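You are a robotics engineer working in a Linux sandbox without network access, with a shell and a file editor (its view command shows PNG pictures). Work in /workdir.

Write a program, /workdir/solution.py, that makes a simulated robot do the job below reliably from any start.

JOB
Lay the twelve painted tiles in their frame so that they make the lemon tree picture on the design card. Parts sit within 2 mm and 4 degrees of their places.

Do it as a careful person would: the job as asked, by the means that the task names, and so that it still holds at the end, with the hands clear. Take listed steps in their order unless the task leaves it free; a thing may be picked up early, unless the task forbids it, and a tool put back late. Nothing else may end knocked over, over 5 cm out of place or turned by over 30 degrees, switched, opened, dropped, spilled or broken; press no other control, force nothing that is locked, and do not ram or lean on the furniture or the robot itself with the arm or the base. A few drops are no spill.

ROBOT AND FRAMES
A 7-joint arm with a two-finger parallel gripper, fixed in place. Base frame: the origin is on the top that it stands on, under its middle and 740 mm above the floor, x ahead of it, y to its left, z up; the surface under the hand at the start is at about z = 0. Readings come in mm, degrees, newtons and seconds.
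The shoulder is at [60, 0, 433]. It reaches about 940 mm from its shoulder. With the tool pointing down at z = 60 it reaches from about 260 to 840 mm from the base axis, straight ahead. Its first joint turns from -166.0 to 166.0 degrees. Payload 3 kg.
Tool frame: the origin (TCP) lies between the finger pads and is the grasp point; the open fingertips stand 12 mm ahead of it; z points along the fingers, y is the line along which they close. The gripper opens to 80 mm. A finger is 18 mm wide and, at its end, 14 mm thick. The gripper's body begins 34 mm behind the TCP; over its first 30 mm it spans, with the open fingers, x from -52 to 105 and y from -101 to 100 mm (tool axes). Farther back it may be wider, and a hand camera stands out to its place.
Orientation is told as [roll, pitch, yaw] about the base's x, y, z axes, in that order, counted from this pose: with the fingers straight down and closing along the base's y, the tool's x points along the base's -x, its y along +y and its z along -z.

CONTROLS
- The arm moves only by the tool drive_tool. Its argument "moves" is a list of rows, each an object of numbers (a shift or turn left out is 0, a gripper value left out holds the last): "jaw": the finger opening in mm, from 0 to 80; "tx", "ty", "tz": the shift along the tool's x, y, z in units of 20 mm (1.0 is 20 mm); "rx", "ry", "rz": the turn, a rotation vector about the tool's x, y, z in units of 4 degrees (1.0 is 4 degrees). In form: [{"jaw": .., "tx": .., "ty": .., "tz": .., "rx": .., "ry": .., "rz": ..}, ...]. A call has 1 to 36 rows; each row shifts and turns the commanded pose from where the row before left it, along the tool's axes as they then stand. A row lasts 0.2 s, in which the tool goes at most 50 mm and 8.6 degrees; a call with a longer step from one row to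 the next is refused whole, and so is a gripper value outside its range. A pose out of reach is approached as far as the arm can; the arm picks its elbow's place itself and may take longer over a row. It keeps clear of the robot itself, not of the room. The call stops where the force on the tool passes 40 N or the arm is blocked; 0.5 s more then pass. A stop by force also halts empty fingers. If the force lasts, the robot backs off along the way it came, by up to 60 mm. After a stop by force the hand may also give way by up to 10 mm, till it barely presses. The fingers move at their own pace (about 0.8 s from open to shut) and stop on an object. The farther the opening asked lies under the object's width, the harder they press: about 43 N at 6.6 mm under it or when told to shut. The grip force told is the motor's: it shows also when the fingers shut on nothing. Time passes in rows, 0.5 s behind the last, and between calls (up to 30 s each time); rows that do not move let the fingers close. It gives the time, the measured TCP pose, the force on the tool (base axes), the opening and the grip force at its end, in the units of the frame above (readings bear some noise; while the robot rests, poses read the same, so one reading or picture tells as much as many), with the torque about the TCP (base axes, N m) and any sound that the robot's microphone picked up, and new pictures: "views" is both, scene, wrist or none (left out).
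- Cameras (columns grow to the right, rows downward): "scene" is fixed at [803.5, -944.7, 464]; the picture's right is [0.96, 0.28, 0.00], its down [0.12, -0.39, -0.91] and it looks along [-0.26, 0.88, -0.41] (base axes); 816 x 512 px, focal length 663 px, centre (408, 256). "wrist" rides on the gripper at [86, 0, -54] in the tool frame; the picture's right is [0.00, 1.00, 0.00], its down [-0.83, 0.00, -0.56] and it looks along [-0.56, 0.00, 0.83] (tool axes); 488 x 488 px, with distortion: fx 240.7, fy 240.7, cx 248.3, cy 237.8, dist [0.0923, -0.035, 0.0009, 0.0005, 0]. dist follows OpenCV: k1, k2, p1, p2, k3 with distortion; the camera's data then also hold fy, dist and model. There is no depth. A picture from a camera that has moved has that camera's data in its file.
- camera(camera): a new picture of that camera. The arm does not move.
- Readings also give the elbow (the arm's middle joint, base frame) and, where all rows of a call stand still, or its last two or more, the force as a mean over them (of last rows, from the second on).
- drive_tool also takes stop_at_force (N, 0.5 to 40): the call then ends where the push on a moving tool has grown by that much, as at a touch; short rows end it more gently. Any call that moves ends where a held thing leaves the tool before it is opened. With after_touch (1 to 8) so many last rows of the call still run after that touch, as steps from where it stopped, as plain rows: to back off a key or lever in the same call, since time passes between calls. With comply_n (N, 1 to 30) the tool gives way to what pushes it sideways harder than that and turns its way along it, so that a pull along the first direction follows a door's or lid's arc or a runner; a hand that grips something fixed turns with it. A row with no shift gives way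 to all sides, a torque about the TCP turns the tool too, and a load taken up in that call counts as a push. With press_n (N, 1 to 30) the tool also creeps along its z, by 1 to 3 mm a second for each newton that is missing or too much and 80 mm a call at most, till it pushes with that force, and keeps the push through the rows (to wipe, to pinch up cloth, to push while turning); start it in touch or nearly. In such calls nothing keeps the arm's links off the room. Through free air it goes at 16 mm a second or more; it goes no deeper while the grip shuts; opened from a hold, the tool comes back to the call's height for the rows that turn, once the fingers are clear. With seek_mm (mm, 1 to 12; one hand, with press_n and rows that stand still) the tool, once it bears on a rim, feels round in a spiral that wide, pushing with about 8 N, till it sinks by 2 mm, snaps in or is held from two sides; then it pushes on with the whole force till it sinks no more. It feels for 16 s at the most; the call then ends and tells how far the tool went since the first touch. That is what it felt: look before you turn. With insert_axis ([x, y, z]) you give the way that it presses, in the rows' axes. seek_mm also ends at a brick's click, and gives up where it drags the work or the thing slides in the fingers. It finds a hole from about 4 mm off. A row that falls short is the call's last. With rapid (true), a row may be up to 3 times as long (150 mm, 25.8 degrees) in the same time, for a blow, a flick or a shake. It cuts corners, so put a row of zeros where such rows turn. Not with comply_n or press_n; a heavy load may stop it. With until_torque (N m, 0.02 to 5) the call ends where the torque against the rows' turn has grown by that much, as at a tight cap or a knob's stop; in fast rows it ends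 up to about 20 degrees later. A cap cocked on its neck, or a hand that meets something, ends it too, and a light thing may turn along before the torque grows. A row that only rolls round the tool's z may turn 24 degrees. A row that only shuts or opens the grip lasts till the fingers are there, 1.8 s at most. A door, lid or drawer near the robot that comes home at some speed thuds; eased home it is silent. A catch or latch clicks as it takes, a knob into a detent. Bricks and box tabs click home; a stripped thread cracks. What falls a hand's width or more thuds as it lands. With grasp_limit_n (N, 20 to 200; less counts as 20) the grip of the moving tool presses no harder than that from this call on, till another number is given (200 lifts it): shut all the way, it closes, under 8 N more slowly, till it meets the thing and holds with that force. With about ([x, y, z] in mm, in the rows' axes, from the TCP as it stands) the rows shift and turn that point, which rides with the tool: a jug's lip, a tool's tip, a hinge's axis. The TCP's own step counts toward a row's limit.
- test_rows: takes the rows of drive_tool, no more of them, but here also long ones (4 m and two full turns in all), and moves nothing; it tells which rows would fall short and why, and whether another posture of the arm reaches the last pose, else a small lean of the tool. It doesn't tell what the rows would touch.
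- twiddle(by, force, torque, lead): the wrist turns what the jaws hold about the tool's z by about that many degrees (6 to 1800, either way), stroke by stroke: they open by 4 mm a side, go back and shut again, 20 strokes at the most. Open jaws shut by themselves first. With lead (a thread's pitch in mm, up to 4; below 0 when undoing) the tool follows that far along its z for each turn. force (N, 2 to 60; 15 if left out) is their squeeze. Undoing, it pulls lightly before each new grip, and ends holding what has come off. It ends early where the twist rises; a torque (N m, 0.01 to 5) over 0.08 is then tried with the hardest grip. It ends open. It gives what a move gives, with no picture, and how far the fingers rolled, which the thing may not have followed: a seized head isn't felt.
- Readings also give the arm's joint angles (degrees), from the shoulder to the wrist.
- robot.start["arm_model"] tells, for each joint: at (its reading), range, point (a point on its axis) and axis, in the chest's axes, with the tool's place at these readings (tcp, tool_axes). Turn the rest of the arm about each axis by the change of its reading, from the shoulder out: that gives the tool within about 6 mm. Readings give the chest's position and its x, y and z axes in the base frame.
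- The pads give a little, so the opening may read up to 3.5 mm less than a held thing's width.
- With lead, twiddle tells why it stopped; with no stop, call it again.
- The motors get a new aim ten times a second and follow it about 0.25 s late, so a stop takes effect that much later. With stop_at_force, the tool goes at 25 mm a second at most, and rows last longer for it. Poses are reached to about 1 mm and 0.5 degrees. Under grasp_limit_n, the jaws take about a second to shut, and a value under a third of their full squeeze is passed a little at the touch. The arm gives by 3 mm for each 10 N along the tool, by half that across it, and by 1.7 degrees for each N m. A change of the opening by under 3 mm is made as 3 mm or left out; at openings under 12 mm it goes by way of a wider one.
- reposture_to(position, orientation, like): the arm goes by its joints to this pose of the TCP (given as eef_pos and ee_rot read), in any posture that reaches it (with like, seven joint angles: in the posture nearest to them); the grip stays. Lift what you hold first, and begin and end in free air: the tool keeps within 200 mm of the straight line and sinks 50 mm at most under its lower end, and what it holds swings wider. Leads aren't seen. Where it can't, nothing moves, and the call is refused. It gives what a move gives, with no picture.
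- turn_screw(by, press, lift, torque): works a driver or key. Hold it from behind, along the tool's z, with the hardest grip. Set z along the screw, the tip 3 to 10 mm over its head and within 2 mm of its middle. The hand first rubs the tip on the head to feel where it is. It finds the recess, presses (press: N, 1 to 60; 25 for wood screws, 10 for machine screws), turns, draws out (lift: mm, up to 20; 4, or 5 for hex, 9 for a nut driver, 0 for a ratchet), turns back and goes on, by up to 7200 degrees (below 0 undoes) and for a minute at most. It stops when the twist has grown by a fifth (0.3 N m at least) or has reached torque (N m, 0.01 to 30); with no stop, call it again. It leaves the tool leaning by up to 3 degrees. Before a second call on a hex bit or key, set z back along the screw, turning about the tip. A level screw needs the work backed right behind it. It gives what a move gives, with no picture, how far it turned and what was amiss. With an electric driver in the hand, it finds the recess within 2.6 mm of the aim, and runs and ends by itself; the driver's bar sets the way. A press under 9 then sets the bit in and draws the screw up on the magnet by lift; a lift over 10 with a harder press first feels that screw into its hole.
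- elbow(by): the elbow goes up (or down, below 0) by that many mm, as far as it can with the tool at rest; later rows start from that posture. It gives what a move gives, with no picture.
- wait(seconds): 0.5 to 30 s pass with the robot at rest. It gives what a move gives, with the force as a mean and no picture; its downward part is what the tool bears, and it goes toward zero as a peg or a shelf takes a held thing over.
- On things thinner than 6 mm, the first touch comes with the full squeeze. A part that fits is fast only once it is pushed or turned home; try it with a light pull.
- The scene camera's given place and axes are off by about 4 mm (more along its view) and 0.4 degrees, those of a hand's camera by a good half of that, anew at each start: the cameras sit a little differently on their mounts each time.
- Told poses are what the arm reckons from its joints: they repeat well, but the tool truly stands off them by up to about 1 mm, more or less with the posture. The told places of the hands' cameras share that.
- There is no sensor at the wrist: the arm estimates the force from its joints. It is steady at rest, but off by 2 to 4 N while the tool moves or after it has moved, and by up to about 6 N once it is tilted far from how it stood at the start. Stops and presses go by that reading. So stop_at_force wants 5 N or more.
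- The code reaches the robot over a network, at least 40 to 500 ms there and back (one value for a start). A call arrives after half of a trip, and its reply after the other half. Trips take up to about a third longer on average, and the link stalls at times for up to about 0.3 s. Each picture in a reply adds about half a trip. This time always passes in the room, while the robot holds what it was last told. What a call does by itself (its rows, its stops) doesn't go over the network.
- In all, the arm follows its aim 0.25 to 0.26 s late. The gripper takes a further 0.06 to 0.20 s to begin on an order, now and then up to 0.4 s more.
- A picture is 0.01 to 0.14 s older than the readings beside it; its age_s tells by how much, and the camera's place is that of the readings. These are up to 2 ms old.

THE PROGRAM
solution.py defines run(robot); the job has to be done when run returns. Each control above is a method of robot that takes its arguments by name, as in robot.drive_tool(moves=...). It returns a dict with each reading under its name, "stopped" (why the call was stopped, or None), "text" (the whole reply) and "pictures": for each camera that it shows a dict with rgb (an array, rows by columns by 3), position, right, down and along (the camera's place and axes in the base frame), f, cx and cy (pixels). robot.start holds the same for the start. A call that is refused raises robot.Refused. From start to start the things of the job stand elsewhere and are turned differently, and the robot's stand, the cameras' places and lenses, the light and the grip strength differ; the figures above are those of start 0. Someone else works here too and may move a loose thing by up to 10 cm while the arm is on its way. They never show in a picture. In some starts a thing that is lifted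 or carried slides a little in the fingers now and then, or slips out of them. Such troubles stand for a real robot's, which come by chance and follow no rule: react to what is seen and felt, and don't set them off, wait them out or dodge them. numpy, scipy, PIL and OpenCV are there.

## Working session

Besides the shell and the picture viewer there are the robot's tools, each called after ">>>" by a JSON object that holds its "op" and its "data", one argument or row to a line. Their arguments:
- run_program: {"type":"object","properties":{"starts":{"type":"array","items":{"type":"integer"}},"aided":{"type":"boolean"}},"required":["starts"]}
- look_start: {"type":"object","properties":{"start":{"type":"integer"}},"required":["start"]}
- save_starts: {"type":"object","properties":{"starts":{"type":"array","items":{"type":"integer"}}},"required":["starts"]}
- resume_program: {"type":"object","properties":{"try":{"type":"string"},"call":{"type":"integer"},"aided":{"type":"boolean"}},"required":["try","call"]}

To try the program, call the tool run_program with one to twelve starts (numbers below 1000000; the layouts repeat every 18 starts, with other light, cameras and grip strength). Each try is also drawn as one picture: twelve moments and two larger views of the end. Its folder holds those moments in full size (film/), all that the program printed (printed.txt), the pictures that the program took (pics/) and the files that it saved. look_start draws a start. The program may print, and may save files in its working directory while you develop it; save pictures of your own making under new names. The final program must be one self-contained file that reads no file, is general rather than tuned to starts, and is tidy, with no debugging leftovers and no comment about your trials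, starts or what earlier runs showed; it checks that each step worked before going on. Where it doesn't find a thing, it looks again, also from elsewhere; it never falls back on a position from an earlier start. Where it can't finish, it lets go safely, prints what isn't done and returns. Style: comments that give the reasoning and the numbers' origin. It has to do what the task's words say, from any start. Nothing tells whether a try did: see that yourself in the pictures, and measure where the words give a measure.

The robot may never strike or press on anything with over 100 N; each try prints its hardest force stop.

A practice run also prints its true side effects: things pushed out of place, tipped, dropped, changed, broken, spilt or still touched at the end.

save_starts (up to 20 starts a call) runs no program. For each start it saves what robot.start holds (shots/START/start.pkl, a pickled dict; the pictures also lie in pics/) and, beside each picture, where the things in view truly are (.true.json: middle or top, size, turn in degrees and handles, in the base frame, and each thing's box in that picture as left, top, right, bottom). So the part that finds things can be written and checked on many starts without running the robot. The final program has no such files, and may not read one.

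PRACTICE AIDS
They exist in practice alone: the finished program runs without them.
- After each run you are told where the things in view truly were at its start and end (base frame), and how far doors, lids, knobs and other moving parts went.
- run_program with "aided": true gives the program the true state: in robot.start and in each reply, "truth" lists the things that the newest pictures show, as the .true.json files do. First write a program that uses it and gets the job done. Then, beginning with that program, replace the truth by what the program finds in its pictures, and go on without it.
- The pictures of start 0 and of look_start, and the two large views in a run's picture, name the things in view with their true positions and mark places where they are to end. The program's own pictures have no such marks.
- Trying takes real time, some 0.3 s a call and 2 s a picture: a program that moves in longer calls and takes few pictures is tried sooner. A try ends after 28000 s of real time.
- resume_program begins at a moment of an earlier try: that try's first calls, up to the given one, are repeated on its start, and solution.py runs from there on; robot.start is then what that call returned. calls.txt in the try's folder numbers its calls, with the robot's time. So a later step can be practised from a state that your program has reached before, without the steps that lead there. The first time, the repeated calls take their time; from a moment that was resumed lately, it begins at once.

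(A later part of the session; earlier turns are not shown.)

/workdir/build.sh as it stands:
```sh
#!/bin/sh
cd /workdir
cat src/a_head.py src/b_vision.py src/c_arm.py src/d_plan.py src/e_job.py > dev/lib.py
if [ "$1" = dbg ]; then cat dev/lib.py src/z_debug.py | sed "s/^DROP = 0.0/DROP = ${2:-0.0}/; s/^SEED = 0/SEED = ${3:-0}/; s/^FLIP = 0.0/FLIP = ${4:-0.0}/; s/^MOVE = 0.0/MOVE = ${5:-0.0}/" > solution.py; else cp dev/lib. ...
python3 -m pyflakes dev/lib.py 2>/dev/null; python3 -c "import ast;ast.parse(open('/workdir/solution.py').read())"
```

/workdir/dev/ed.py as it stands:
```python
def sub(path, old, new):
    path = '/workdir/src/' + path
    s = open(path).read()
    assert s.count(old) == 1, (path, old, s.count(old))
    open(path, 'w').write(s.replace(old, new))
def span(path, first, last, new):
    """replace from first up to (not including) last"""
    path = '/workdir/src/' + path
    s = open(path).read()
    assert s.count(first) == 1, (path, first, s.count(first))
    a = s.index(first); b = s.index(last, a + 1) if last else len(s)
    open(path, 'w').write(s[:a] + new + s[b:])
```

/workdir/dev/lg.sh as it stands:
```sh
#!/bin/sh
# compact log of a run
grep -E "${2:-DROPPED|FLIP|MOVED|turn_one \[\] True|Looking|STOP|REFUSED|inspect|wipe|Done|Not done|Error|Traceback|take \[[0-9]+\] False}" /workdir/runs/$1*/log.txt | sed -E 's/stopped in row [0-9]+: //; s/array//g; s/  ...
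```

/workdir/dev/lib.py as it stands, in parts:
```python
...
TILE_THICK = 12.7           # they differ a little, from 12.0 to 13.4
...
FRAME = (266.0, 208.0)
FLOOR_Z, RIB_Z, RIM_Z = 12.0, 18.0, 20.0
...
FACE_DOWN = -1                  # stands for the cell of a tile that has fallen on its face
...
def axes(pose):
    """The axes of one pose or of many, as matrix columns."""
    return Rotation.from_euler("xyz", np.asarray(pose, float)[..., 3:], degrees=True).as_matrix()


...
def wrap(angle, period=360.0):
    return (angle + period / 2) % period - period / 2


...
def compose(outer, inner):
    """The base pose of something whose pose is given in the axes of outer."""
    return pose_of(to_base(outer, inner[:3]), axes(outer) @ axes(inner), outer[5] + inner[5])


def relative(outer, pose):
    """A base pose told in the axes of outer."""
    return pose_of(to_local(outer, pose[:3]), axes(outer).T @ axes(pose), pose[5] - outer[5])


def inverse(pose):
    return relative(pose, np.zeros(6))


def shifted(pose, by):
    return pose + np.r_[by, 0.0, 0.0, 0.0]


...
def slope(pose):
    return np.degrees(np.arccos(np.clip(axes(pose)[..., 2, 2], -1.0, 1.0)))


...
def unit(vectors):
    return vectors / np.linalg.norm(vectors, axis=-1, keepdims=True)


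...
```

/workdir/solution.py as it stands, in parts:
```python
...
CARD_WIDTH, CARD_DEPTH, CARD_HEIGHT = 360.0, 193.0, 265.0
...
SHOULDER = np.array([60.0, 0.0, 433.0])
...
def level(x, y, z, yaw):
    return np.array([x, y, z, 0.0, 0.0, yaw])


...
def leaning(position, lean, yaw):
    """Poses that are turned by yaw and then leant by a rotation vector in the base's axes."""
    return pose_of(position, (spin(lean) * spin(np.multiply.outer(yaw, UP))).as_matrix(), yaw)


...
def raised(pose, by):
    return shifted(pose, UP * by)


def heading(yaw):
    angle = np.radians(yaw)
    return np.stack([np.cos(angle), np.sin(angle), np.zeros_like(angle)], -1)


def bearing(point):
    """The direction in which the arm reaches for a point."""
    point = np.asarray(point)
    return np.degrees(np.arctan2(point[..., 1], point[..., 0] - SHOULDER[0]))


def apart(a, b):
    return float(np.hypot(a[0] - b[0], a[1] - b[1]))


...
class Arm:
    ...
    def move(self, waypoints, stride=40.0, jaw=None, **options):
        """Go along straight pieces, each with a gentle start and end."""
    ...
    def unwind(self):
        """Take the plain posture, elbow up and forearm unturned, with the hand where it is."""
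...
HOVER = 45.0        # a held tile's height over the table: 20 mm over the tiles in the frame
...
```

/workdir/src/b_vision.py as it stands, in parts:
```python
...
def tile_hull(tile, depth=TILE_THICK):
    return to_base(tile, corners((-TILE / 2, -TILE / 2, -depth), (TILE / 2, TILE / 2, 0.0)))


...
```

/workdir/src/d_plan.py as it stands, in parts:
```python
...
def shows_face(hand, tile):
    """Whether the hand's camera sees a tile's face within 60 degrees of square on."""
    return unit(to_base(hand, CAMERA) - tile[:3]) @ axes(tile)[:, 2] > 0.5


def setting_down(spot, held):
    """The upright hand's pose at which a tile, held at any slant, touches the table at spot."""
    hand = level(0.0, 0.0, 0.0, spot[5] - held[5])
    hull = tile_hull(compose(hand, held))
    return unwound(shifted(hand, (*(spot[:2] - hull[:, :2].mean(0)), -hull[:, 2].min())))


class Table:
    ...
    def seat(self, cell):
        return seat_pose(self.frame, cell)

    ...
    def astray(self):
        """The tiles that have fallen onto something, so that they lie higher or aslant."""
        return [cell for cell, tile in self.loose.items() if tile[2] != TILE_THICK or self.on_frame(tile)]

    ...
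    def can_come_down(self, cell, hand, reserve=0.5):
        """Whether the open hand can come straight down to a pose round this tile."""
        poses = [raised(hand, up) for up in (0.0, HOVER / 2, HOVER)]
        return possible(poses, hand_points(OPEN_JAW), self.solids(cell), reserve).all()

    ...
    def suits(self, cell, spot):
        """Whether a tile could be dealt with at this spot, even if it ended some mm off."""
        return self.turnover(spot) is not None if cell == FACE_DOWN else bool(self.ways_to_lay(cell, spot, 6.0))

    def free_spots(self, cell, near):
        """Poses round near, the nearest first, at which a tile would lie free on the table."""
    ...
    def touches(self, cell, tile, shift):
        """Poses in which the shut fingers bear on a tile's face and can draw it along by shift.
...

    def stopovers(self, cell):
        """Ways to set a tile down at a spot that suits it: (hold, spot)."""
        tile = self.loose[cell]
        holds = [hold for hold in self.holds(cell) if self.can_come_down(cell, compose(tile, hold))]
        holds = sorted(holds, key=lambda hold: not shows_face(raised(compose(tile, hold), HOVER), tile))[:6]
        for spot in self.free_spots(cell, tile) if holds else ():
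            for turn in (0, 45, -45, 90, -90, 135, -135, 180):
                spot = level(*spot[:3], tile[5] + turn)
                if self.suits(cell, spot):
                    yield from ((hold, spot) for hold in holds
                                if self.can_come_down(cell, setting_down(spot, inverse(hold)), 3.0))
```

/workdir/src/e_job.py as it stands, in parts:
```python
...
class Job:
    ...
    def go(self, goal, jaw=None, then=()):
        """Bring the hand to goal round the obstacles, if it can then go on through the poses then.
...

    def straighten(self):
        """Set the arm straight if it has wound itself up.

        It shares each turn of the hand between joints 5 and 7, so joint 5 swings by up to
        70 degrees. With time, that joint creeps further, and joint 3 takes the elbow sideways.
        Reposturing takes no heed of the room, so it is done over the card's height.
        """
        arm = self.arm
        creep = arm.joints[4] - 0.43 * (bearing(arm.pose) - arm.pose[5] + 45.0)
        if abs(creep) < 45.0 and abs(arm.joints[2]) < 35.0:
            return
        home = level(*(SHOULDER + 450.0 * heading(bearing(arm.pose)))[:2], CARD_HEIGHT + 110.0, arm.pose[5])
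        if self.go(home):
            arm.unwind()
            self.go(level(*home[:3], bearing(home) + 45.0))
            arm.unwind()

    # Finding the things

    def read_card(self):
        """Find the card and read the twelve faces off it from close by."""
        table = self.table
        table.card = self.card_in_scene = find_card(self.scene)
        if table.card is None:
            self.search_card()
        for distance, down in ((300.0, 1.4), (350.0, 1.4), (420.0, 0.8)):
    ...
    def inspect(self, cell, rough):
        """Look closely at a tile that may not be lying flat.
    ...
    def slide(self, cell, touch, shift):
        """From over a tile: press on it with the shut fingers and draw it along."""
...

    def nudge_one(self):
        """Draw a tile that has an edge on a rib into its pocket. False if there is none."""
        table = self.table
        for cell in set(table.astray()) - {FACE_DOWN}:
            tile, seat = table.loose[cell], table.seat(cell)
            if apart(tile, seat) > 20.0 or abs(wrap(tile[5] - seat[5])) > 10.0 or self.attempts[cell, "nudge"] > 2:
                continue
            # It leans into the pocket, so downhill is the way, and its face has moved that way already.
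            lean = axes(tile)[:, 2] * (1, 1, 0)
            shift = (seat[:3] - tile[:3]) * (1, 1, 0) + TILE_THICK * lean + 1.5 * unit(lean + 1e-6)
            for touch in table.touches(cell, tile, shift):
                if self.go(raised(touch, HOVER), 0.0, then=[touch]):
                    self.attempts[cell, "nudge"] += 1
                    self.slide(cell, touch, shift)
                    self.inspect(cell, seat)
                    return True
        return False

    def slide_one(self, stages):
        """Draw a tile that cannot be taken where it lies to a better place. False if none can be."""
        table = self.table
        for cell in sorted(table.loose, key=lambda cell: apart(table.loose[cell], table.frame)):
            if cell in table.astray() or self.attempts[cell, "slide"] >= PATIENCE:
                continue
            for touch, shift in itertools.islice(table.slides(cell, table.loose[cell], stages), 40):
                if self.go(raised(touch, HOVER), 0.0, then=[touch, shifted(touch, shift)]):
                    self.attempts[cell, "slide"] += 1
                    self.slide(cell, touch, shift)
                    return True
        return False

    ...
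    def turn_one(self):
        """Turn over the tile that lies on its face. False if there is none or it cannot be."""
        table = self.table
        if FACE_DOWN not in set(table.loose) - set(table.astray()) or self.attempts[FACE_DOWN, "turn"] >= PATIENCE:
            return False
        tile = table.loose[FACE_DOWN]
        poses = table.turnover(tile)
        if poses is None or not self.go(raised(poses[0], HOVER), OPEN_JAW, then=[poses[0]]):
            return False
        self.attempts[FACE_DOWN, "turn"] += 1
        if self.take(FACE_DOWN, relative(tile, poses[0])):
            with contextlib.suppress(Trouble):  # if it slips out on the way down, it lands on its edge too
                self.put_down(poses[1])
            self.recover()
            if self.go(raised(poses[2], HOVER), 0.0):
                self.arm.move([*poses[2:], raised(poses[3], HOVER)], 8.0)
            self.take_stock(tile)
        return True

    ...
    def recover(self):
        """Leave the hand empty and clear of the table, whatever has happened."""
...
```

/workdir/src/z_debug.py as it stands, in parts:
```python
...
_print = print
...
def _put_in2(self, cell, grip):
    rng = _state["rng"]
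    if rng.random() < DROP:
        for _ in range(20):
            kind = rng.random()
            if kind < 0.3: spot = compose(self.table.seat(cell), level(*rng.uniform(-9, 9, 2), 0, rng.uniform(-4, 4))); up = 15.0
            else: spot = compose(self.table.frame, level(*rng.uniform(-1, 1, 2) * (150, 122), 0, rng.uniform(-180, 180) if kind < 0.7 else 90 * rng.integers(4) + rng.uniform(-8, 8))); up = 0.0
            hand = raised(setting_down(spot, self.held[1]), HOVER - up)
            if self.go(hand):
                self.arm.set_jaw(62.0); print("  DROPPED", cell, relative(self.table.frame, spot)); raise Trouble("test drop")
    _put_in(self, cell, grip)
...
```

```bash
cd /workdir/dev; cat > e1.py <<'EOF'
from ed import *
span('e_job.py', '    def straighten(self):', '    # Finding the things', '''    def straighten(self):
        """Set the arm straight if it has wound itself up.

        It shares each turn of the hand between joints 5 and 7, so joint 5 swings by up to
        70 degrees. With time, that joint creeps further, and joint 3 takes the elbow sideways.
        """
        arm, card, now = self.arm, self.table.card, bearing(self.arm.pose)
        creep = arm.joints[4] - 0.43 * (now - arm.pose[5] + 45.0)
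        if abs(creep) < 45.0 and abs(arm.joints[2]) < 35.0:
            return

        def place(turn, reach, height):
            return level(*(SHOULDER + reach * heading(turn))[:2], height, arm.pose[5] + turn - now)

        # Reposturing takes no heed of the room, so it is done over the card's height. A forearm that
        # has flipped over cannot get so high. Then the card has to be out of the tool's 200 mm swing.
        home = place(now, 450.0, CARD_HEIGHT + 110.0)
        lower = [place(turn, 350.0, height) for height in (240.0, 200.0) for turn in (0, 35, -35, 70, -70)]
        if any(self.go(pose) for pose in [home] + [pose for pose in lower if apart(pose, card) > 500.0]):
            arm.unwind()
            if self.go(level(*home[:3], now + 45.0)):
                arm.unwind()

''')
sub('e_job.py', '''            self.recover()
            if self.go(raised(poses[2], HOVER), 0.0):''', '''            self.recover()
            self.straighten()
            if self.go(raised(poses[2], HOVER), 0.0):''')
EOF
python3 e1.py; cd ..; ./build.sh dbg; cat >> solution.py <<'EOF'

def run(robot):
    job = Job(robot); arm = job.arm
    job.read_card()
    b = -20.0
    def at(r, z, yaw, side=0.0): return level(*(SHOULDER + r * heading(b + side))[:2], z, b + yaw)
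    def q(tag): _print(tag, arm.pose, np.round(arm.joints))
    for r, z, yaw, sense in ((328, 100, 164, 1), (328, 100, -60, -1), (380, 70, 164, 1), (380, 70, 45, 1), (380, 70, 45, -1), (420, 60, -90, -1)):
        job.go(at(450, 250, yaw), 0.0); job.go(at(r, z, yaw))
        for k in range(3):
            for lean in ((0, 1), (-1, 0), (0, -1), (1, 0)):
                v = 12 * (lean[0] * heading(b - 90) + sense * lean[1] * heading(b))
                ok = arm.move([leaning(at(r, z, yaw)[:3], v, b + yaw)], 8.0)
                if abs(arm.joints[4]) > 130 or not ok: break
            if abs(arm.joints[4]) > 130 or not ok: break
        arm.move([at(r, z, yaw)], 8.0); q("stuck?")
        job.straighten(); q("  after")
EOF
```

```text
(no output)
```

>>> {"op": "run_program", "data": {
  "starts": [20]
}}

```text
start 20: the program ran to its end; ended at 199 s after 115 calls; force stops 0; side effects: none; picture: runs/026_start20/film.png
truly, at the start (base frame, mm): tile frame middle [446.0, 214.0, 10.0], turned 77.0 degrees; painted tile middle [725.0, 407.0, 6.0], turned 111.0 degrees; painted tile middle [37.0, 317.0, 6.0], turned 141.0 degrees; painted tile middle [728.0, -1.0, 6.0], turned 110.0 degrees; painted tile middle [245.0, 220.0, 6.0], turned 176.0 degrees; painted tile middle [692.0, 200.0, 6.0], turned 54.0 degrees; painted tile middle [693.0, 507.0, 6.0], turned -149.0 degrees; painted tile middle [254.0, 128.0, 6.0], turned 107.0 degrees; painted tile middle [210.0, 367.0, 6.0], turned 173.0 degrees; painted tile middle [679.0, 314.0, 7.0], turned -41.0 degrees; painted tile middle [169.0, 469.0, 7.0], turned -103.0 degrees; painted tile middle [693.0, 103.0, 7.0], turned 40.0 degrees; painted tile middle [142.0, 263.0, 7.0], turned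 134.0 degrees; design card middle [419.0, 557.0, 133.0], turned -1.0 degrees
truly, at the end (base frame, mm): tile frame middle [446.0, 214.0, 10.0], turned 77.0 degrees; painted tile middle [725.0, 407.0, 6.0], turned 111.0 degrees; painted tile middle [728.0, -1.0, 6.0], turned 110.0 degrees; painted tile middle [245.0, 220.0, 6.0], turned 176.0 degrees; painted tile middle [692.0, 200.0, 6.0], turned 54.0 degrees; painted tile middle [693.0, 507.0, 6.0], turned -149.0 degrees; painted tile middle [254.0, 128.0, 6.0], turned 107.0 degrees; painted tile middle [210.0, 367.0, 6.0], turned 173.0 degrees; painted tile middle [679.0, 314.0, 7.0], turned -41.0 degrees; painted tile middle [169.0, 469.0, 7.0], turned -103.0 degrees; painted tile middle [693.0, 103.0, 7.0], turned 40.0 degrees; painted tile middle [142.0, 263.0, 7.0], turned 134.0 degrees
stuck? [ 368.6 -111.7   99.7    0.    -0.2  143.8] [  -2.   33.  -29.  140. -123.  -18.  -47.]
  after [ 484.2 -152.5  374.9    0.2    0.1   25.4] [-21. -12.   1. 141.   0.  51. -46.]
stuck? [ 367.6 -112.3   99.4   -0.1   -0.1  -80.1] [ -2.  24.  -4. 156.  70.   1.   5.]
  after [ 367.6 -112.3   99.4   -0.1   -0.1  -80.1] [ -2.  24.  -4. 156.  70.   1.   5.]
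stuck? [ 416.7 -129.6   69.2    0.     0.   144.2] [ -45.   33.   12.  145.  -70.    7. -109.]
  after [ 416.7 -129.6   69.2    0.     0.   144.2] [ -45.   33.   12.  145.  -70.    7. -109.]
stuck? [ 417.1 -130.5   70.1    0.1    0.1   24.7] [   3.   45.  -33.  129. -116.  -25.   72.]
  after [ 482.1 -155.1  374.3    0.3   -0.1   24.7] [-17. -12.  -3. 142.  -1.  51. -44.]
stuck? [ 417.  -129.8   70.3    0.3   -0.1   25. ] [ -43.   44.   33.  129.  117.  -25. -162.]
  after [ 483.3 -154.   373.9   -0.3    0.2   24.9] [-20. -12.   0. 142.  -0.  51. -45.]
stuck? [ 454.4 -143.8   60.3   -0.3    0.  -110. ] [  8.  37. -16. 139.  63.  11.  42.]
  after [ 454.4 -143.8   60.3   -0.3    0.  -110. ] [  8.  37. -16. 139.  63.  11.  42.]
```

```bash
cd /workdir; ./build.sh dbg 0 0 0.2 0.2
```

```text
(no output)
```

>>> {"op": "run_program", "data": {
  "starts": [20,22,23,24]
}}

```text
start 20: the program ran to its end; ended at 737 s after 402 calls; force stops 0; side effects: none; picture: runs/027_start20/film.png
truly, at the start (base frame, mm): tile frame middle [446.0, 214.0, 10.0], turned 77.0 degrees; painted tile middle [725.0, 407.0, 6.0], turned 111.0 degrees; painted tile middle [37.0, 317.0, 6.0], turned 141.0 degrees; painted tile middle [728.0, -1.0, 6.0], turned 110.0 degrees; painted tile middle [245.0, 220.0, 6.0], turned 176.0 degrees; painted tile middle [692.0, 200.0, 6.0], turned 54.0 degrees; painted tile middle [693.0, 507.0, 6.0], turned -149.0 degrees; painted tile middle [254.0, 128.0, 6.0], turned 107.0 degrees; painted tile middle [210.0, 367.0, 6.0], turned 173.0 degrees; painted tile middle [679.0, 314.0, 7.0], turned -41.0 degrees; painted tile middle [169.0, 469.0, 7.0], turned -103.0 degrees; painted tile middle [693.0, 103.0, 7.0],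 turned 40.0 degrees; painted tile middle [142.0, 263.0, 7.0], turned 134.0 degrees; design card middle [419.0, 557.0, 133.0], turned -1.0 degrees
truly, at the end (base frame, mm): tile frame middle [446.0, 214.0, 10.0], turned 77.0 degrees; painted tile middle [370.0, 141.0, 18.0], turned 77.0 degrees; painted tile middle [383.0, 198.0, 18.0], turned 78.0 degrees; painted tile middle [396.0, 254.0, 18.0], turned 77.0 degrees; painted tile middle [408.0, 311.0, 18.0], turned 77.0 degrees; painted tile middle [428.0, 128.0, 18.0], turned 77.0 degrees; painted tile middle [440.0, 185.0, 18.0], turned 77.0 degrees; painted tile middle [453.0, 242.0, 18.0], turned 78.0 degrees; painted tile middle [465.0, 298.0, 18.0], turned 77.0 degrees; painted tile middle [484.0, 116.0, 19.0], turned 77.0 degrees; painted tile middle [496.0, 172.0, 19.0], turned 78.0 degrees; painted tile middle [509.0, 229.0, 19.0], turned 77.0 degrees; painted tile middle [522.0, 286.0, 19.0], turned 78.0 degrees; design card middle [419.0, 557.0, 133.0], turned -1.0 degrees
Looking again: a move was stopped.
Looking again: the fingers met something beside a tile that lies on its face.
Looking again: tile 11 did not come up.
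Done: all twelve tiles lie in the frame as on the card.

start 22: the program ran to its end; ended at 354 s after 192 calls; force stops 1, the hardest at 40 N; side effects: none; picture: runs/027_start22/film.png
truly, at the start (base frame, mm): tile frame middle [524.0, 131.0, 10.0], turned -136.0 degrees; painted tile middle [328.0, -244.0, 6.0], turned 9.0 degrees; painted tile middle [649.0, 328.0, 6.0], turned 33.0 degrees; painted tile middle [475.0, -116.0, 6.0], turned 21.0 degrees; painted tile middle [682.0, 254.0, 6.0], turned 141.0 degrees; painted tile middle [399.0, -34.0, 6.0], turned -156.0 degrees; painted tile middle [271.0, -111.0, 6.0], turned -137.0 degrees; painted tile middle [495.0, 353.0, 6.0], turned 145.0 degrees; painted tile middle [831.0, 275.0, 6.0], turned 62.0 degrees; painted tile middle [272.0, 254.0, 7.0], turned 150.0 degrees; painted tile middle [745.0, 191.0, 7.0], turned -174.0 degrees; painted tile middle [427.0, 254.0, 7.0], turned -62.0 degrees; painted tile middle [691.0, 466.0, 7.0], turned -122.0 degrees; design card middle [732.0, -101.0, 133.0], turned -134.0 degrees
truly, at the end (base frame, mm): tile frame middle [527.0, 126.0, 10.0], turned -136.0 degrees; painted tile middle [630.0, 145.0, 18.0], turned -136.0 degrees; painted tile middle [649.0, 328.0, 6.0], turned 33.0 degrees; painted tile middle [523.0, 126.0, 24.0], turned -69.0 degrees; painted tile middle [504.0, 24.0, 18.0], turned -136.0 degrees; painted tile middle [589.0, 186.0, 18.0], turned -136.0 degrees; painted tile middle [271.0, -111.0, 6.0], turned -137.0 degrees; painted tile middle [495.0, 353.0, 6.0], turned 145.0 degrees; painted tile middle [831.0, 275.0, 6.0], turned 62.0 degrees; painted tile middle [550.0, 228.0, 19.0], turned -136.0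 degrees; painted tile middle [508.0, 188.0, 19.0], turned -136.0 degrees; painted tile middle [427.0, 254.0, 7.0], turned -62.0 degrees; painted tile middle [691.0, 466.0, 7.0], turned -122.0 degrees; design card middle [732.0, -101.0, 133.0], turned -134.0 degrees
Not done: tiles [2, 3, 6, 7, 8, 11, 12] (counted row by row) are not in their places.

start 23: the program ran to its end; ended at 762 s after 401 calls; force stops 1, the hardest at 40 N; side effects: none; picture: runs/027_start23/film.png
truly, at the start (base frame, mm): tile frame middle [527.0, -98.0, 10.0], turned -48.0 degrees; painted tile middle [778.0, -378.0, 6.0], turned -178.0 degrees; painted tile middle [291.0, -197.0, 6.0], turned -104.0 degrees; painted tile middle [803.0, -215.0, 6.0], turned 105.0 degrees; painted tile middle [309.0, 268.0, 6.0], turned 38.0 degrees; painted tile middle [621.0, -496.0, 6.0], turned -46.0 degrees; painted tile middle [691.0, -245.0, 6.0], turned 164.0 degrees; painted tile middle [376.0, 18.0, 6.0], turned 48.0 degrees; painted tile middle [465.0, 204.0, 6.0], turned -46.0 degrees; painted tile middle [580.0, -368.0, 7.0], turned -90.0 degrees; painted tile middle [411.0, 144.0, 7.0], turned -150.0 degrees; painted tile middle [438.0, -315.0, 7.0], turned 127.0 degrees; painted tile middle [267.0, 2.0, 7.0], turned -44.0 degrees; design card middle [705.0, 104.0, 133.0], turned -52.0 degrees
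truly, at the end (base frame, mm): tile frame middle [527.0, -98.0, 10.0], turned -48.0 degrees; painted tile middle [513.0, 6.0, 18.0], turned -49.0 degrees; painted tile middle [551.0, -38.0, 18.0], turned -48.0 degrees; painted tile middle [590.0, -81.0, 18.0], turned -48.0 degrees; painted tile middle [627.0, -124.0, 18.0], turned -48.0 degrees; painted tile middle [469.0, -33.0, 18.0], turned -48.0 degrees; painted tile middle [507.0, -76.0, 18.0], turned -48.0 degrees; painted tile middle [546.0, -119.0, 18.0], turned -48.0 degrees; painted tile middle [585.0, -163.0, 18.0], turned -49.0 degrees; painted tile middle [426.0, -71.0, 19.0], turned -48.0 degrees; painted tile middle [464.0, -114.0, 19.0], turned -48.0 degrees; painted tile middle [502.0, -158.0, 19.0], turned -48.0 degrees; painted tile middle [372.0, -98.0, 22.0], turned 95.0 degrees; design card middle [705.0, 104.0, 133.0], turned -52.0 degrees
Looking again: tile 10 is not where it was.
Looking again: the fingers met something beside a tile that lies on its face.
Not done: tiles [12] (counted row by row) are not in their places.

start 24: the program ran to its end; ended at 1208 s after 616 calls; force stops 1, the hardest at 40 N; side effects: none; picture: runs/027_start24/film.png
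truly, at the start (base frame, mm): tile frame middle [467.0, -73.0, 10.0], turned 51.0 degrees; painted tile middle [601.0, -203.0, 6.0], turned 99.0 degrees; painted tile middle [190.0, -17.0, 6.0], turned -30.0 degrees; painted tile middle [765.0, -126.0, 6.0], turned 114.0 degrees; painted tile middle [284.0, 257.0, 6.0], turned 36.0 degrees; painted tile middle [621.0, -476.0, 6.0], turned -98.0 degrees; painted tile middle [408.0, -439.0, 6.0], turned 29.0 degrees; painted tile middle [271.0, -165.0, 6.0], turned 11.0 degrees; painted tile middle [359.0, 176.0, 6.0], turned 47.0 degrees; painted tile middle [334.0, -269.0, 7.0], turned 175.0 degrees; painted tile middle [373.0, 72.0, 7.0], turned 25.0 degrees; painted tile middle [604.0, -324.0, 7.0], turned -41.0 degrees; painted tile middle [279.0, 132.0, 7.0], turned -75.0 degrees
truly, at the end (base frame, mm): tile frame middle [467.0, -73.0, 10.0], turned 51.0 degrees; painted tile middle [567.0, -43.0, 18.0], turned -129.0 degrees; painted tile middle [530.0, -87.0, 18.0], turned -130.0 degrees; painted tile middle [493.0, -132.0, 18.0], turned -130.0 degrees; painted tile middle [456.0, -177.0, 18.0], turned -130.0 degrees; painted tile middle [522.0, -5.0, 18.0], turned -129.0 degrees; painted tile middle [486.0, -50.0, 18.0], turned -130.0 degrees; painted tile middle [530.0, 70.0, 19.0], turned -108.0 degrees; painted tile middle [411.0, -140.0, 18.0], turned -129.0 degrees; painted tile middle [477.0, 31.0, 19.0], turned -130.0 degrees; painted tile middle [440.0, -14.0, 19.0], turned -129.0 degrees; painted tile middle [403.0, -59.0, 19.0], turned -129.0 degrees; painted tile middle [367.0, -103.0, 19.0], turned -129.0 degrees; design card middle [640.0, 160.0, 133.0], turned -48.0 degrees
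Looking again: a move was stopped.
Looking again: the fingers met something beside a tile that lies on its face.
Looking again: the pocket of tile 2 is out of reach.
Looking again: a tile that lies on its face is not where it was.
Not done: tiles [7] (counted row by row) are not in their places.
```

```bash
cd /workdir; for s in 22 23 24; do echo == $s; dev/lg.sh 027_start$s | grep -v "turn_one \[\] False" | tail -32; done
```

```text
== 22
 STOP the force on the tool passed its limit at 40 N (the read [504.1 192.9 32. 0.3 0.2 44.2] [-0.4, -0.7, 2.1]
 FLIPPING 2
 [170s] inspect [-1] None (1, {})
 [170s] turn_one [] True 
 FLIPPED 2 [ 377.2 -122.9 12.7 0. 0. -24.7]
 DROPPED back [-11.4 -15.9 -0. 0. -0. 137.9]
Looking again: test drop.
 [196s] inspect [-1] None (1, {-1: ([ -83.1, -119. , 5.8, 0.3, 0.8, 157. ])})
 [207s] inspect [-1] None (1, {-1: ([ -83.4, -118.9, 5.5, 0.2, 0.7, 157.7])})
 [354s] inspect [-1] None (5, {-1: ([ -83.9, -118.5, 4.2, 0.6, -0.1, 157.1])})
Not done: tiles [2, 3, 6, 7, 8, 11, 12] (counted row by row) are not in their places.
== 23
 FLIPPING 10
 [152s] inspect [-1] None (2, {})
 [152s] turn_one [] True 
 FLIPPED 10 [ 450.8 -335.6 12.7 0. 0. -52.9]
Looking again: tile 10 is not where it was.
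 [208s] inspect [-1] None (3, {})
 MOVED frame belief [ 601.6 -141.3 18.4 0.2 0. -33. ]
 [418s] turn_one [] True 
 MOVED frame belief [614.9 -64.4 17.7 -0.2 -0.1 -69.8]
 [487s] wipe [] None (([111.1, 29.8, 0. ]), ([384.8, 19.9, 74.3, -0.7, 15.1, 1.2]), [0.5, 2.3, -1.1])
 FLIPPING 11
 [584s] inspect [-1] None (9, {})
 [584s] turn_one [] True 
 FLIPPED 11 [387.1 79.2 12.7 0. 0. 0.6]
 DROPPED back [-95.5 -92. -0. 0. 0. 138.3]
Looking again: test drop.
 [611s] inspect [-1] None (9, {-1: ([-188.7, -235.6, 3.1, -19.9, -13.8, 143.1])})
 [623s] inspect [-1] None (9, {-1: ([-189.1, -235.8, 3.2, 14.3, -19.2, 48.2])})
 [638s] wipe [] None (([-12.5, 21.7, 0. ]), ([ 782.6, -181.5, 67.9, -0.4, 0.1, 74.1]), [-0.5, 1.5, -0.4])
 [684s] wipe [] None (([-40. , 69.3, 0. ]), ([ 743.4, -290. , 69.6, 0.5, -15.2, -27.6]), [1.1, 1.0, -1.6])
 MOVED frame belief [ 555.1 -135.9 17.8 0. -0. -71.5]
 MOVED frame belief [ 560.4 -117.8 17.8 0. -0. -71.7]
 STOP the force on the tool passed its limit at 40 N (the readi [372.6 -99. 32.5 0.3 0. 0.2] [-1.1, 1.2, 0.2]
Looking again: the fingers met something beside a tile that lies on its face.
 [716s] inspect [-1] None (10, {-1: ([-189.1, -235.7, 3.4, 14.2, -19.3, 47.9])})
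 MOVED frame belief [ 480.2 -118.8 17.9 0. -0.2 -43.5]
 [762s] inspect [-1] None (11, {-1: ([-189.4, -235.9, 2.9, 14.7, -19.3, 48.2])})
Not done: tiles [12] (counted row by row) are not in their places.
== 24
 MOVED frame belief [ 410. -17.5 18.1 -0. 0. -146.2]
 MOVED frame belief [ 472.6 -89.4 18.1 -0. 0. -139. ]
 STOP the force on the tool passed its limit at 40 N (the read [440.6 -14.4 32.3 0.2 -0.3 50.2] [0.0, -0.6, 1.5]
 STOP the held thing left the tool; the commanded pose is now t [311. 175.9 66.7 0. 0. -14.3] [-0.9, 0.3, 0.5]
Looking again: a move was stopped.
 [543s] inspect [3] None (6, {})
 [570s] inspect [-1] None (6, {})
 MOVED frame belief [ 421.2 -147.1 17.9 -0. 0.1 -149. ]
 [727s] turn_one [] True 
 FLIPPING 6
 [808s] inspect [-1] None (8, {})
 [808s] turn_one [] True 
 FLIPPED 6 [ 306.7 -253.2 12.7 0. 0. -34.5]
 DROPPED back [-125.4 -39.2 -0. 0. 0. 113.9]
Looking again: test drop.
 [840s] inspect [-1] None (8, {-1: ([-241.1, -156.6, -1.9, -21.1, 8.2, 108.3])})
 [850s] inspect [-1] None (8, {-1: ([-240.1, -158.5, -1. , -21.7, 8.8, 108.4])})
 [896s] wipe [] None (([48.3, 12.9, 0. ]), ([326.1, 159. , 74.6, 0.5, 15.1, 31.1]), [-0.5, 0.3, -0.3])
 MOVED frame belief [ 420.5 -142.1 17.6 0.1 -0.1 -138.7]
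Looking again: the fingers met something beside a tile that lies on its face.
 [919s] inspect [-1] None (9, {})
 [968s] inspect [-1] None (9, {-1: ([-241. , -158.3, -2.3, -21.1, 7.5, 108.3])})
 MOVED frame belief [ 470.8 -88.1 17.9 0.2 0.1 -105.7]
 REFUSED [373. 80.8 29.4 -9.4 33.9 -5.9]
 [1018s] wipe [] None (([173.2, 100. , 0. ]), ([367. , 91.8, 80.1, -30.5, 17.3, -52.6]), [0.0, -0.3, -0.1])
Looking again: the pocket of tile 2 is out of reach.
 [1104s] inspect [-1] None (10, {-1: ([-238.7, -157.4, 1.9, -17.1, 6.9, 107.5])})
Looking again: a tile that lies on its face is not where it was.
 [1122s] inspect [-1] None (10, {-1: ([-240.9, -158. , -2.1, -21.1, 8.1, 108.3])})
 [1189s] inspect [-1] None (11, {})
 [1208s] inspect [-1] None (11, {-1: ([-239.6, -158.9, 1. , -21.2, 7.9, 108.8])})
Not done: tiles [7] (counted row by row) are not in their places.
```

```bash
cd /workdir/dev; cat > e1.py <<'EOF'
from ed import *
span('d_plan.py', '    def stopovers(self, cell):', None, '''    def nudges(self, cell):
        """Shifts that bring a leaning tile down, into its pocket or onto the table."""
        tile = self.loose[cell]
        lean = axes(tile)[:, 2] * (1, 1, 0)     # points downhill
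        off = relative(self.seat(cell), tile)
        if cell != FACE_DOWN and np.hypot(*off[:2]) < 20.0 and abs(wrap(off[5])) < 10.0:
            # It leans into the pocket, so its face has moved that way already.
            yield (self.seat(cell) - tile)[:3] * (1, 1, 0) + TILE_THICK * lean + 1.5 * unit(lean + 1e-6)
        elif slope(tile) > 8.0 and tile_hull(tile)[:, 2].min() < FLOOR_Z / 2:
            for spot in self.free_spots(cell, tile):
                shift = (spot - tile)[:3] * (1, 1, 0)
                if 1.0 < apart(spot, tile) < 90.0 and unit(shift) @ unit(lean) > 0.3:
                    yield shift

    def stopovers(self, cell):
        """Ways to set a tile down at a spot that suits it: (hold, spot)."""
        tile = self.loose[cell]
        holds = [hold for hold in self.holds(cell) if self.can_come_down(cell, compose(tile, hold))]
        holds = sorted(holds, key=lambda hold: not shows_face(raised(compose(tile, hold), HOVER), tile))[:6]
        spots = [level(*spot[:3], tile[5] + turn) for spot in self.free_spots(cell, tile)
                 for turn in (0, 45, -45, 90, -90, 135, -135, 180) if holds]
        # A fallen tile has to get out of the way even if no spot suits it yet.
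        for spot in itertools.chain((spot for spot in spots if self.suits(cell, spot)),
                                    spots if cell in self.astray() else ()):
            yield from ((hold, spot) for hold in holds
                        if self.can_come_down(cell, setting_down(spot, inverse(hold)), 3.0))


''')
span('e_job.py', '    def nudge_one(self):', '    def slide_one(', '''    def nudge_one(self):
        """Draw a tile down off the rib, the rim or the tile that it leans on. False if there is none."""
        table = self.table
        for cell in [cell for cell in table.astray() if self.attempts[cell, "nudge"] < 3]:
            ways = ((touch, shift) for shift in table.nudges(cell)
                    for touch in table.touches(cell, table.loose[cell], shift))
            for touch, shift in itertools.islice(ways, 40):
                if self.go(raised(touch, HOVER), 0.0, then=[touch, shifted(touch, shift)]):
                    self.attempts[cell, "nudge"] += 1
                    self.slide(cell, touch, shift)
                    self.inspect(cell, table.loose[cell])
                    return True
        return False

''')
sub('z_debug.py', '''            else: spot = compose(self.table.frame, level(*rng.uniform(-1, 1, 2) * (150, 122), 0,''', '''            elif kind < 0.55:
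                p = rng.uniform(-1, 1, 2); p /= np.abs(p).max()
                spot = compose(self.table.frame, level(*(p * (np.divide(FRAME, 2) + rng.uniform(-3, 22))), 0, rng.uniform(-180, 180))); up = 0.0
            else: spot = compose(self.table.frame, level(*rng.uniform(-1, 1, 2) * (150, 122), 0,''')
EOF
python3 e1.py; cd ..; ./build.sh dbg 0.3 1; tail -c 300 src/d_plan.py | cat -A | tail -4
```

```text
            yield from ((hold, spot) for hold in holds$
                        if self.can_come_down(cell, setting_down(spot, inverse(hold)), 3.0))$
$
$
```

>>> {"op": "run_program", "data": {
  "starts": [22,23,24,25,26,27]
}}

```text
start 22: the program ran to its end; ended at 653 s after 415 calls; force stops 0; side effects: none; picture: runs/028_start22/film.png
truly, at the start (base frame, mm): tile frame middle [524.0, 131.0, 10.0], turned -136.0 degrees; painted tile middle [328.0, -244.0, 6.0], turned 9.0 degrees; painted tile middle [649.0, 328.0, 6.0], turned 33.0 degrees; painted tile middle [475.0, -116.0, 6.0], turned 21.0 degrees; painted tile middle [682.0, 254.0, 6.0], turned 141.0 degrees; painted tile middle [399.0, -34.0, 6.0], turned -156.0 degrees; painted tile middle [271.0, -111.0, 6.0], turned -137.0 degrees; painted tile middle [495.0, 353.0, 6.0], turned 145.0 degrees; painted tile middle [831.0, 275.0, 6.0], turned 62.0 degrees; painted tile middle [272.0, 254.0, 7.0], turned 150.0 degrees; painted tile middle [745.0, 191.0, 7.0], turned -174.0 degrees; painted tile middle [427.0, 254.0, 7.0], turned -62.0 degrees; painted tile middle [691.0, 466.0, 7.0], turned -122.0 degrees; design card middle [732.0, -101.0, 133.0], turned -134.0 degrees
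truly, at the end (base frame, mm): tile frame middle [524.0, 131.0, 10.0], turned -136.0 degrees; painted tile middle [626.0, 150.0, 18.0], turned -136.0 degrees; painted tile middle [585.0, 109.0, 18.0], turned -136.0 degrees; painted tile middle [543.0, 69.0, 18.0], turned -136.0 degrees; painted tile middle [501.0, 28.0, 18.0], turned -136.0 degrees; painted tile middle [586.0, 191.0, 18.0], turned -136.0 degrees; painted tile middle [545.0, 151.0, 18.0], turned -136.0 degrees; painted tile middle [502.0, 110.0, 18.0], turned -136.0 degrees; painted tile middle [461.0, 71.0, 18.0], turned -137.0 degrees; painted tile middle [546.0, 233.0, 19.0], turned -136.0 degrees; painted tile middle [505.0, 193.0, 19.0], turned -136.0 degrees; painted tile middle [463.0, 153.0, 19.0], turned -136.0 degrees; painted tile middle [420.0, 112.0, 19.0], turned -136.0 degrees; design card middle [732.0, -101.0, 133.0], turned -134.0 degrees
Done: all twelve tiles lie in the frame as on the card.

start 23: the program ran to its end; ended at 796 s after 459 calls; force stops 1, the hardest at 40 N; side effects: none; picture: runs/028_start23/film.png
truly, at the start (base frame, mm): tile frame middle [527.0, -98.0, 10.0], turned -48.0 degrees; painted tile middle [778.0, -378.0, 6.0], turned -178.0 degrees; painted tile middle [291.0, -197.0, 6.0], turned -104.0 degrees; painted tile middle [803.0, -215.0, 6.0], turned 105.0 degrees; painted tile middle [309.0, 268.0, 6.0], turned 38.0 degrees; painted tile middle [621.0, -496.0, 6.0], turned -46.0 degrees; painted tile middle [691.0, -245.0, 6.0], turned 164.0 degrees; painted tile middle [376.0, 18.0, 6.0], turned 48.0 degrees; painted tile middle [465.0, 204.0, 6.0], turned -46.0 degrees; painted tile middle [580.0, -368.0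, 7.0], turned -90.0 degrees; painted tile middle [411.0, 144.0, 7.0], turned -150.0 degrees; painted tile middle [438.0, -315.0, 7.0], turned 127.0 degrees; painted tile middle [267.0, 2.0, 7.0], turned -44.0 degrees; design card middle [705.0, 104.0, 133.0], turned -52.0 degrees
truly, at the end (base frame, mm): tile frame middle [527.0, -98.0, 10.0], turned -48.0 degrees; painted tile middle [513.0, 6.0, 18.0], turned -48.0 degrees; painted tile middle [551.0, -37.0, 18.0], turned -48.0 degrees; painted tile middle [590.0, -81.0, 18.0], turned -48.0 degrees; painted tile middle [628.0, -124.0, 18.0], turned -48.0 degrees; painted tile middle [469.0, -33.0, 18.0], turned -48.0 degrees; painted tile middle [507.0, -75.0, 18.0], turned -49.0 degrees; painted tile middle [546.0, -119.0, 18.0], turned -49.0 degrees; painted tile middle [584.0, -163.0, 18.0], turned -49.0 degrees; painted tile middle [426.0, -71.0, 19.0], turned -48.0 degrees; painted tile middle [464.0, -115.0, 19.0], turned -49.0 degrees; painted tile middle [503.0, -158.0, 19.0], turned -48.0 degrees; painted tile middle [541.0, -201.0, 19.0], turned -49.0 degrees; design card middle [705.0, 104.0, 133.0], turned -52.0 degrees
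Looking again: a move was stopped.
Looking again: a move was stopped.
Looking again: a move was stopped.
Done: all twelve tiles lie in the frame as on the card.

start 24: the program ran to its end; ended at 928 s after 516 calls; force stops 2, the hardest at 40 N; side effects: none; picture: runs/028_start24/film.png
truly, at the start (base frame, mm): tile frame middle [467.0, -73.0, 10.0], turned 51.0 degrees; painted tile middle [601.0, -203.0, 6.0], turned 99.0 degrees; painted tile middle [190.0, -17.0, 6.0], turned -30.0 degrees; painted tile middle [765.0, -126.0, 6.0], turned 114.0 degrees; painted tile middle [284.0, 257.0, 6.0], turned 36.0 degrees; painted tile middle [621.0, -476.0, 6.0], turned -98.0 degrees; painted tile middle [408.0, -439.0, 6.0], turned 29.0 degrees; painted tile middle [271.0, -165.0, 6.0], turned 11.0 degrees; painted tile middle [359.0, 176.0, 6.0], turned 47.0 degrees; painted tile middle [334.0, -269.0, 7.0], turned 175.0 degrees; painted tile middle [373.0, 72.0, 7.0], turned 25.0 degrees; painted tile middle [604.0, -324.0, 7.0], turned -41.0 degrees; painted tile middle [279.0, 132.0, 7.0], turned -75.0 degrees
truly, at the end (base frame, mm): tile frame middle [467.0, -73.0, 10.0], turned 51.0 degrees; painted tile middle [567.0, -43.0, 18.0], turned -130.0 degrees; painted tile middle [529.0, -87.0, 18.0], turned -129.0 degrees; painted tile middle [493.0, -132.0, 18.0], turned -130.0 degrees; painted tile middle [457.0, -177.0, 18.0], turned -130.0 degrees; painted tile middle [522.0, -6.0, 18.0], turned -129.0 degrees; painted tile middle [486.0, -50.0, 18.0], turned -130.0 degrees; painted tile middle [449.0, -95.0, 18.0], turned -129.0 degrees; painted tile middle [411.0, -140.0, 18.0], turned -129.0 degrees; painted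 tile middle [477.0, 31.0, 19.0], turned -129.0 degrees; painted tile middle [440.0, -14.0, 19.0], turned -129.0 degrees; painted tile middle [403.0, -58.0, 19.0], turned -129.0 degrees; painted tile middle [366.0, -103.0, 19.0], turned -129.0 degrees; design card middle [640.0, 160.0, 133.0], turned -48.0 degrees
Looking again: tile 1 is not where it was.
Looking again: a move was stopped.
Looking again: the fingers met something beside tile 6.
Done: all twelve tiles lie in the frame as on the card.

start 25: the program ran to its end; ended at 786 s after 396 calls; force stops 0; side effects: none; picture: runs/028_start25/film.png
truly, at the start (base frame, mm): tile frame middle [303.0, -298.0, 10.0], turned -121.0 degrees; painted tile middle [542.0, -133.0, 6.0], turned -52.0 degrees; painted tile middle [116.0, -164.0, 6.0], turned -69.0 degrees; painted tile middle [749.0, -318.0, 6.0], turned -97.0 degrees; painted tile middle [224.0, 208.0, 6.0], turned -16.0 degrees; painted tile middle [754.0, -165.0, 6.0], turned 40.0 degrees; painted tile middle [377.0, -535.0, 6.0], turned -20.0 degrees; painted tile middle [340.0, -2.0, 6.0], turned -143.0 degrees; painted tile middle [407.0, 185.0, 6.0], turned -14.0 degrees; painted tile middle [681.0, -438.0, 7.0], turned -126.0 degrees; painted tile middle [273.0, 122.0, 7.0], turned 64.0 degrees; painted tile middle [628.0, -256.0, 7.0], turned 10.0 degrees; painted tile middle [436.0, -30.0, 7.0], turned 147.0 degrees
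truly, at the end (base frame, mm): tile frame middle [304.0, -298.0, 10.0], turned -121.0 degrees; painted tile middle [398.0, -253.0, 18.0], turned -121.0 degrees; painted tile middle [369.0, -303.0, 18.0], turned -121.0 degrees; painted tile middle [338.0, -353.0, 18.0], turned -122.0 degrees; painted tile middle [308.0, -402.0, 18.0], turned -122.0 degrees; painted tile middle [348.0, -223.0, 18.0], turned -122.0 degrees; painted tile middle [319.0, -273.0, 18.0], turned -121.0 degrees; painted tile middle [289.0, -323.0, 18.0], turned -121.0 degrees; painted tile middle [258.0, -372.0, 18.0], turned -121.0 degrees; painted tile middle [299.0, -193.0, 19.0], turned -121.0 degrees; painted tile middle [269.0, -243.0, 19.0], turned -121.0 degrees; painted tile middle [239.0, -293.0, 19.0], turned -121.0 degrees; painted tile middle [209.0, -342.0, 19.0], turned -121.0 degrees
Done: all twelve tiles lie in the frame as on the card.

start 26: the program ran to its end; ended at 832 s after 500 calls; force stops 3, the hardest at 40 N; side effects: none; picture: runs/028_start26/film.png
truly, at the start (base frame, mm): tile frame middle [360.0, 297.0, 10.0], turned -12.0 degrees; painted tile middle [420.0, 70.0, 6.0], turned -98.0 degrees; painted tile middle [188.0, 106.0, 6.0], turned 87.0 degrees; painted tile middle [561.0, 136.0, 6.0], turned 93.0 degrees; painted tile middle [147.0, 262.0, 6.0], turned -175.0 degrees; painted tile middle [704.0, 393.0, 6.0], turned -134.0 degrees; painted tile middle [682.0, 291.0, 6.0], turned 107.0 degrees; painted tile middle [-28.0, 380.0, 6.0], turned -27.0 degrees; painted tile middle [674.0, 204.0, 7.0], turned -115.0 degrees; painted tile middle [147.0, 377.0, 7.0], turned -68.0 degrees; painted tile middle [586.0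, 368.0, 7.0], turned -86.0 degrees; painted tile middle [51.0, 264.0, 7.0], turned 19.0 degrees
truly, at the end (base frame, mm): tile frame middle [360.0, 297.0, 10.0], turned -12.0 degrees; painted tile middle [288.0, 372.0, 18.0], turned -12.0 degrees; painted tile middle [344.0, 360.0, 18.0], turned -12.0 degrees; painted tile middle [401.0, 347.0, 18.0], turned -13.0 degrees; painted tile middle [458.0, 334.0, 18.0], turned -12.0 degrees; painted tile middle [275.0, 315.0, 18.0], turned -13.0 degrees; painted tile middle [332.0, 303.0, 18.0], turned -12.0 degrees; painted tile middle [388.0, 290.0, 18.0], turned -12.0 degrees; painted tile middle [446.0, 278.0, 18.0], turned -12.0 degrees; painted tile middle [263.0, 259.0, 19.0], turned -13.0 degrees; painted tile middle [319.0, 246.0, 19.0], turned -12.0 degrees; painted tile middle [376.0, 234.0, 19.0], turned -12.0 degrees; painted tile middle [433.0, 222.0, 19.0], turned -12.0 degrees; design card middle [331.0, 559.0, 133.0], turned 2.0 degrees
Looking again: the fingers did not come down on tile 11.
Done: all twelve tiles lie in the frame as on the card.

start 27: the program ran to its end; ended at 868 s after 482 calls; force stops 2, the hardest at 44 N; side effects: none; picture: runs/028_start27/film.png
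truly, at the start (base frame, mm): tile frame middle [288.0, -364.0, 10.0], turned -85.0 degrees; painted tile middle [241.0, -652.0, 6.0], turned 31.0 degrees; painted tile middle [177.0, -79.0, 6.0], turned -77.0 degrees; painted tile middle [119.0, -716.0, 6.0], turned 89.0 degrees; painted tile middle [80.0, -201.0, 6.0], turned -77.0 degrees; painted tile middle [105.0, -324.0, 6.0], turned -177.0 degrees; painted tile middle [330.0, -698.0, 6.0], turned 154.0 degrees; painted tile middle [181.0, -160.0, 6.0], turned -16.0 degrees; painted tile middle [364.0, -170.0, 6.0], turned 86.0 degrees; painted tile middle [94.0, -629.0, 7.0], turned 165.0 degrees; painted tile middle [522.0, -152.0, 7.0], turned -99.0 degrees; painted tile middle [464.0, -700.0, 7.0], turned -41.0 degrees; painted tile middle [372.0, -88.0, 7.0], turned -94.0 degrees; design card middle [542.0, -429.0, 133.0], turned -91.0 degrees
truly, at the end (base frame, mm): tile frame middle [288.0, -364.0, 10.0], turned -85.0 degrees; painted tile middle [339.0, -272.0, 18.0], turned -85.0 degrees; painted tile middle [344.0, -331.0, 18.0], turned -85.0 degrees; painted tile middle [349.0, -389.0, 18.0], turned -85.0 degrees; painted tile middle [354.0, -446.0, 18.0], turned -85.0 degrees; painted tile middle [282.0, -278.0, 18.0], turned -85.0 degrees; painted tile middle [286.0, -335.0, 18.0], turned -86.0 degrees; painted tile middle [291.0, -393.0, 18.0], turned -85.0 degrees; painted tile middle [295.0, -451.0, 18.0], turned -86.0 degrees; painted tile middle [223.0, -282.0, 19.0], turned -85.0 degrees; painted tile middle [228.0, -340.0, 19.0], turned -85.0 degrees; painted tile middle [233.0, -397.0, 19.0], turned -85.0 degrees; painted tile middle [238.0, -456.0, 19.0], turned -86.0 degrees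; design card middle [542.0, -429.0, 133.0], turned -91.0 degrees
Done: all twelve tiles lie in the frame as on the card.
```

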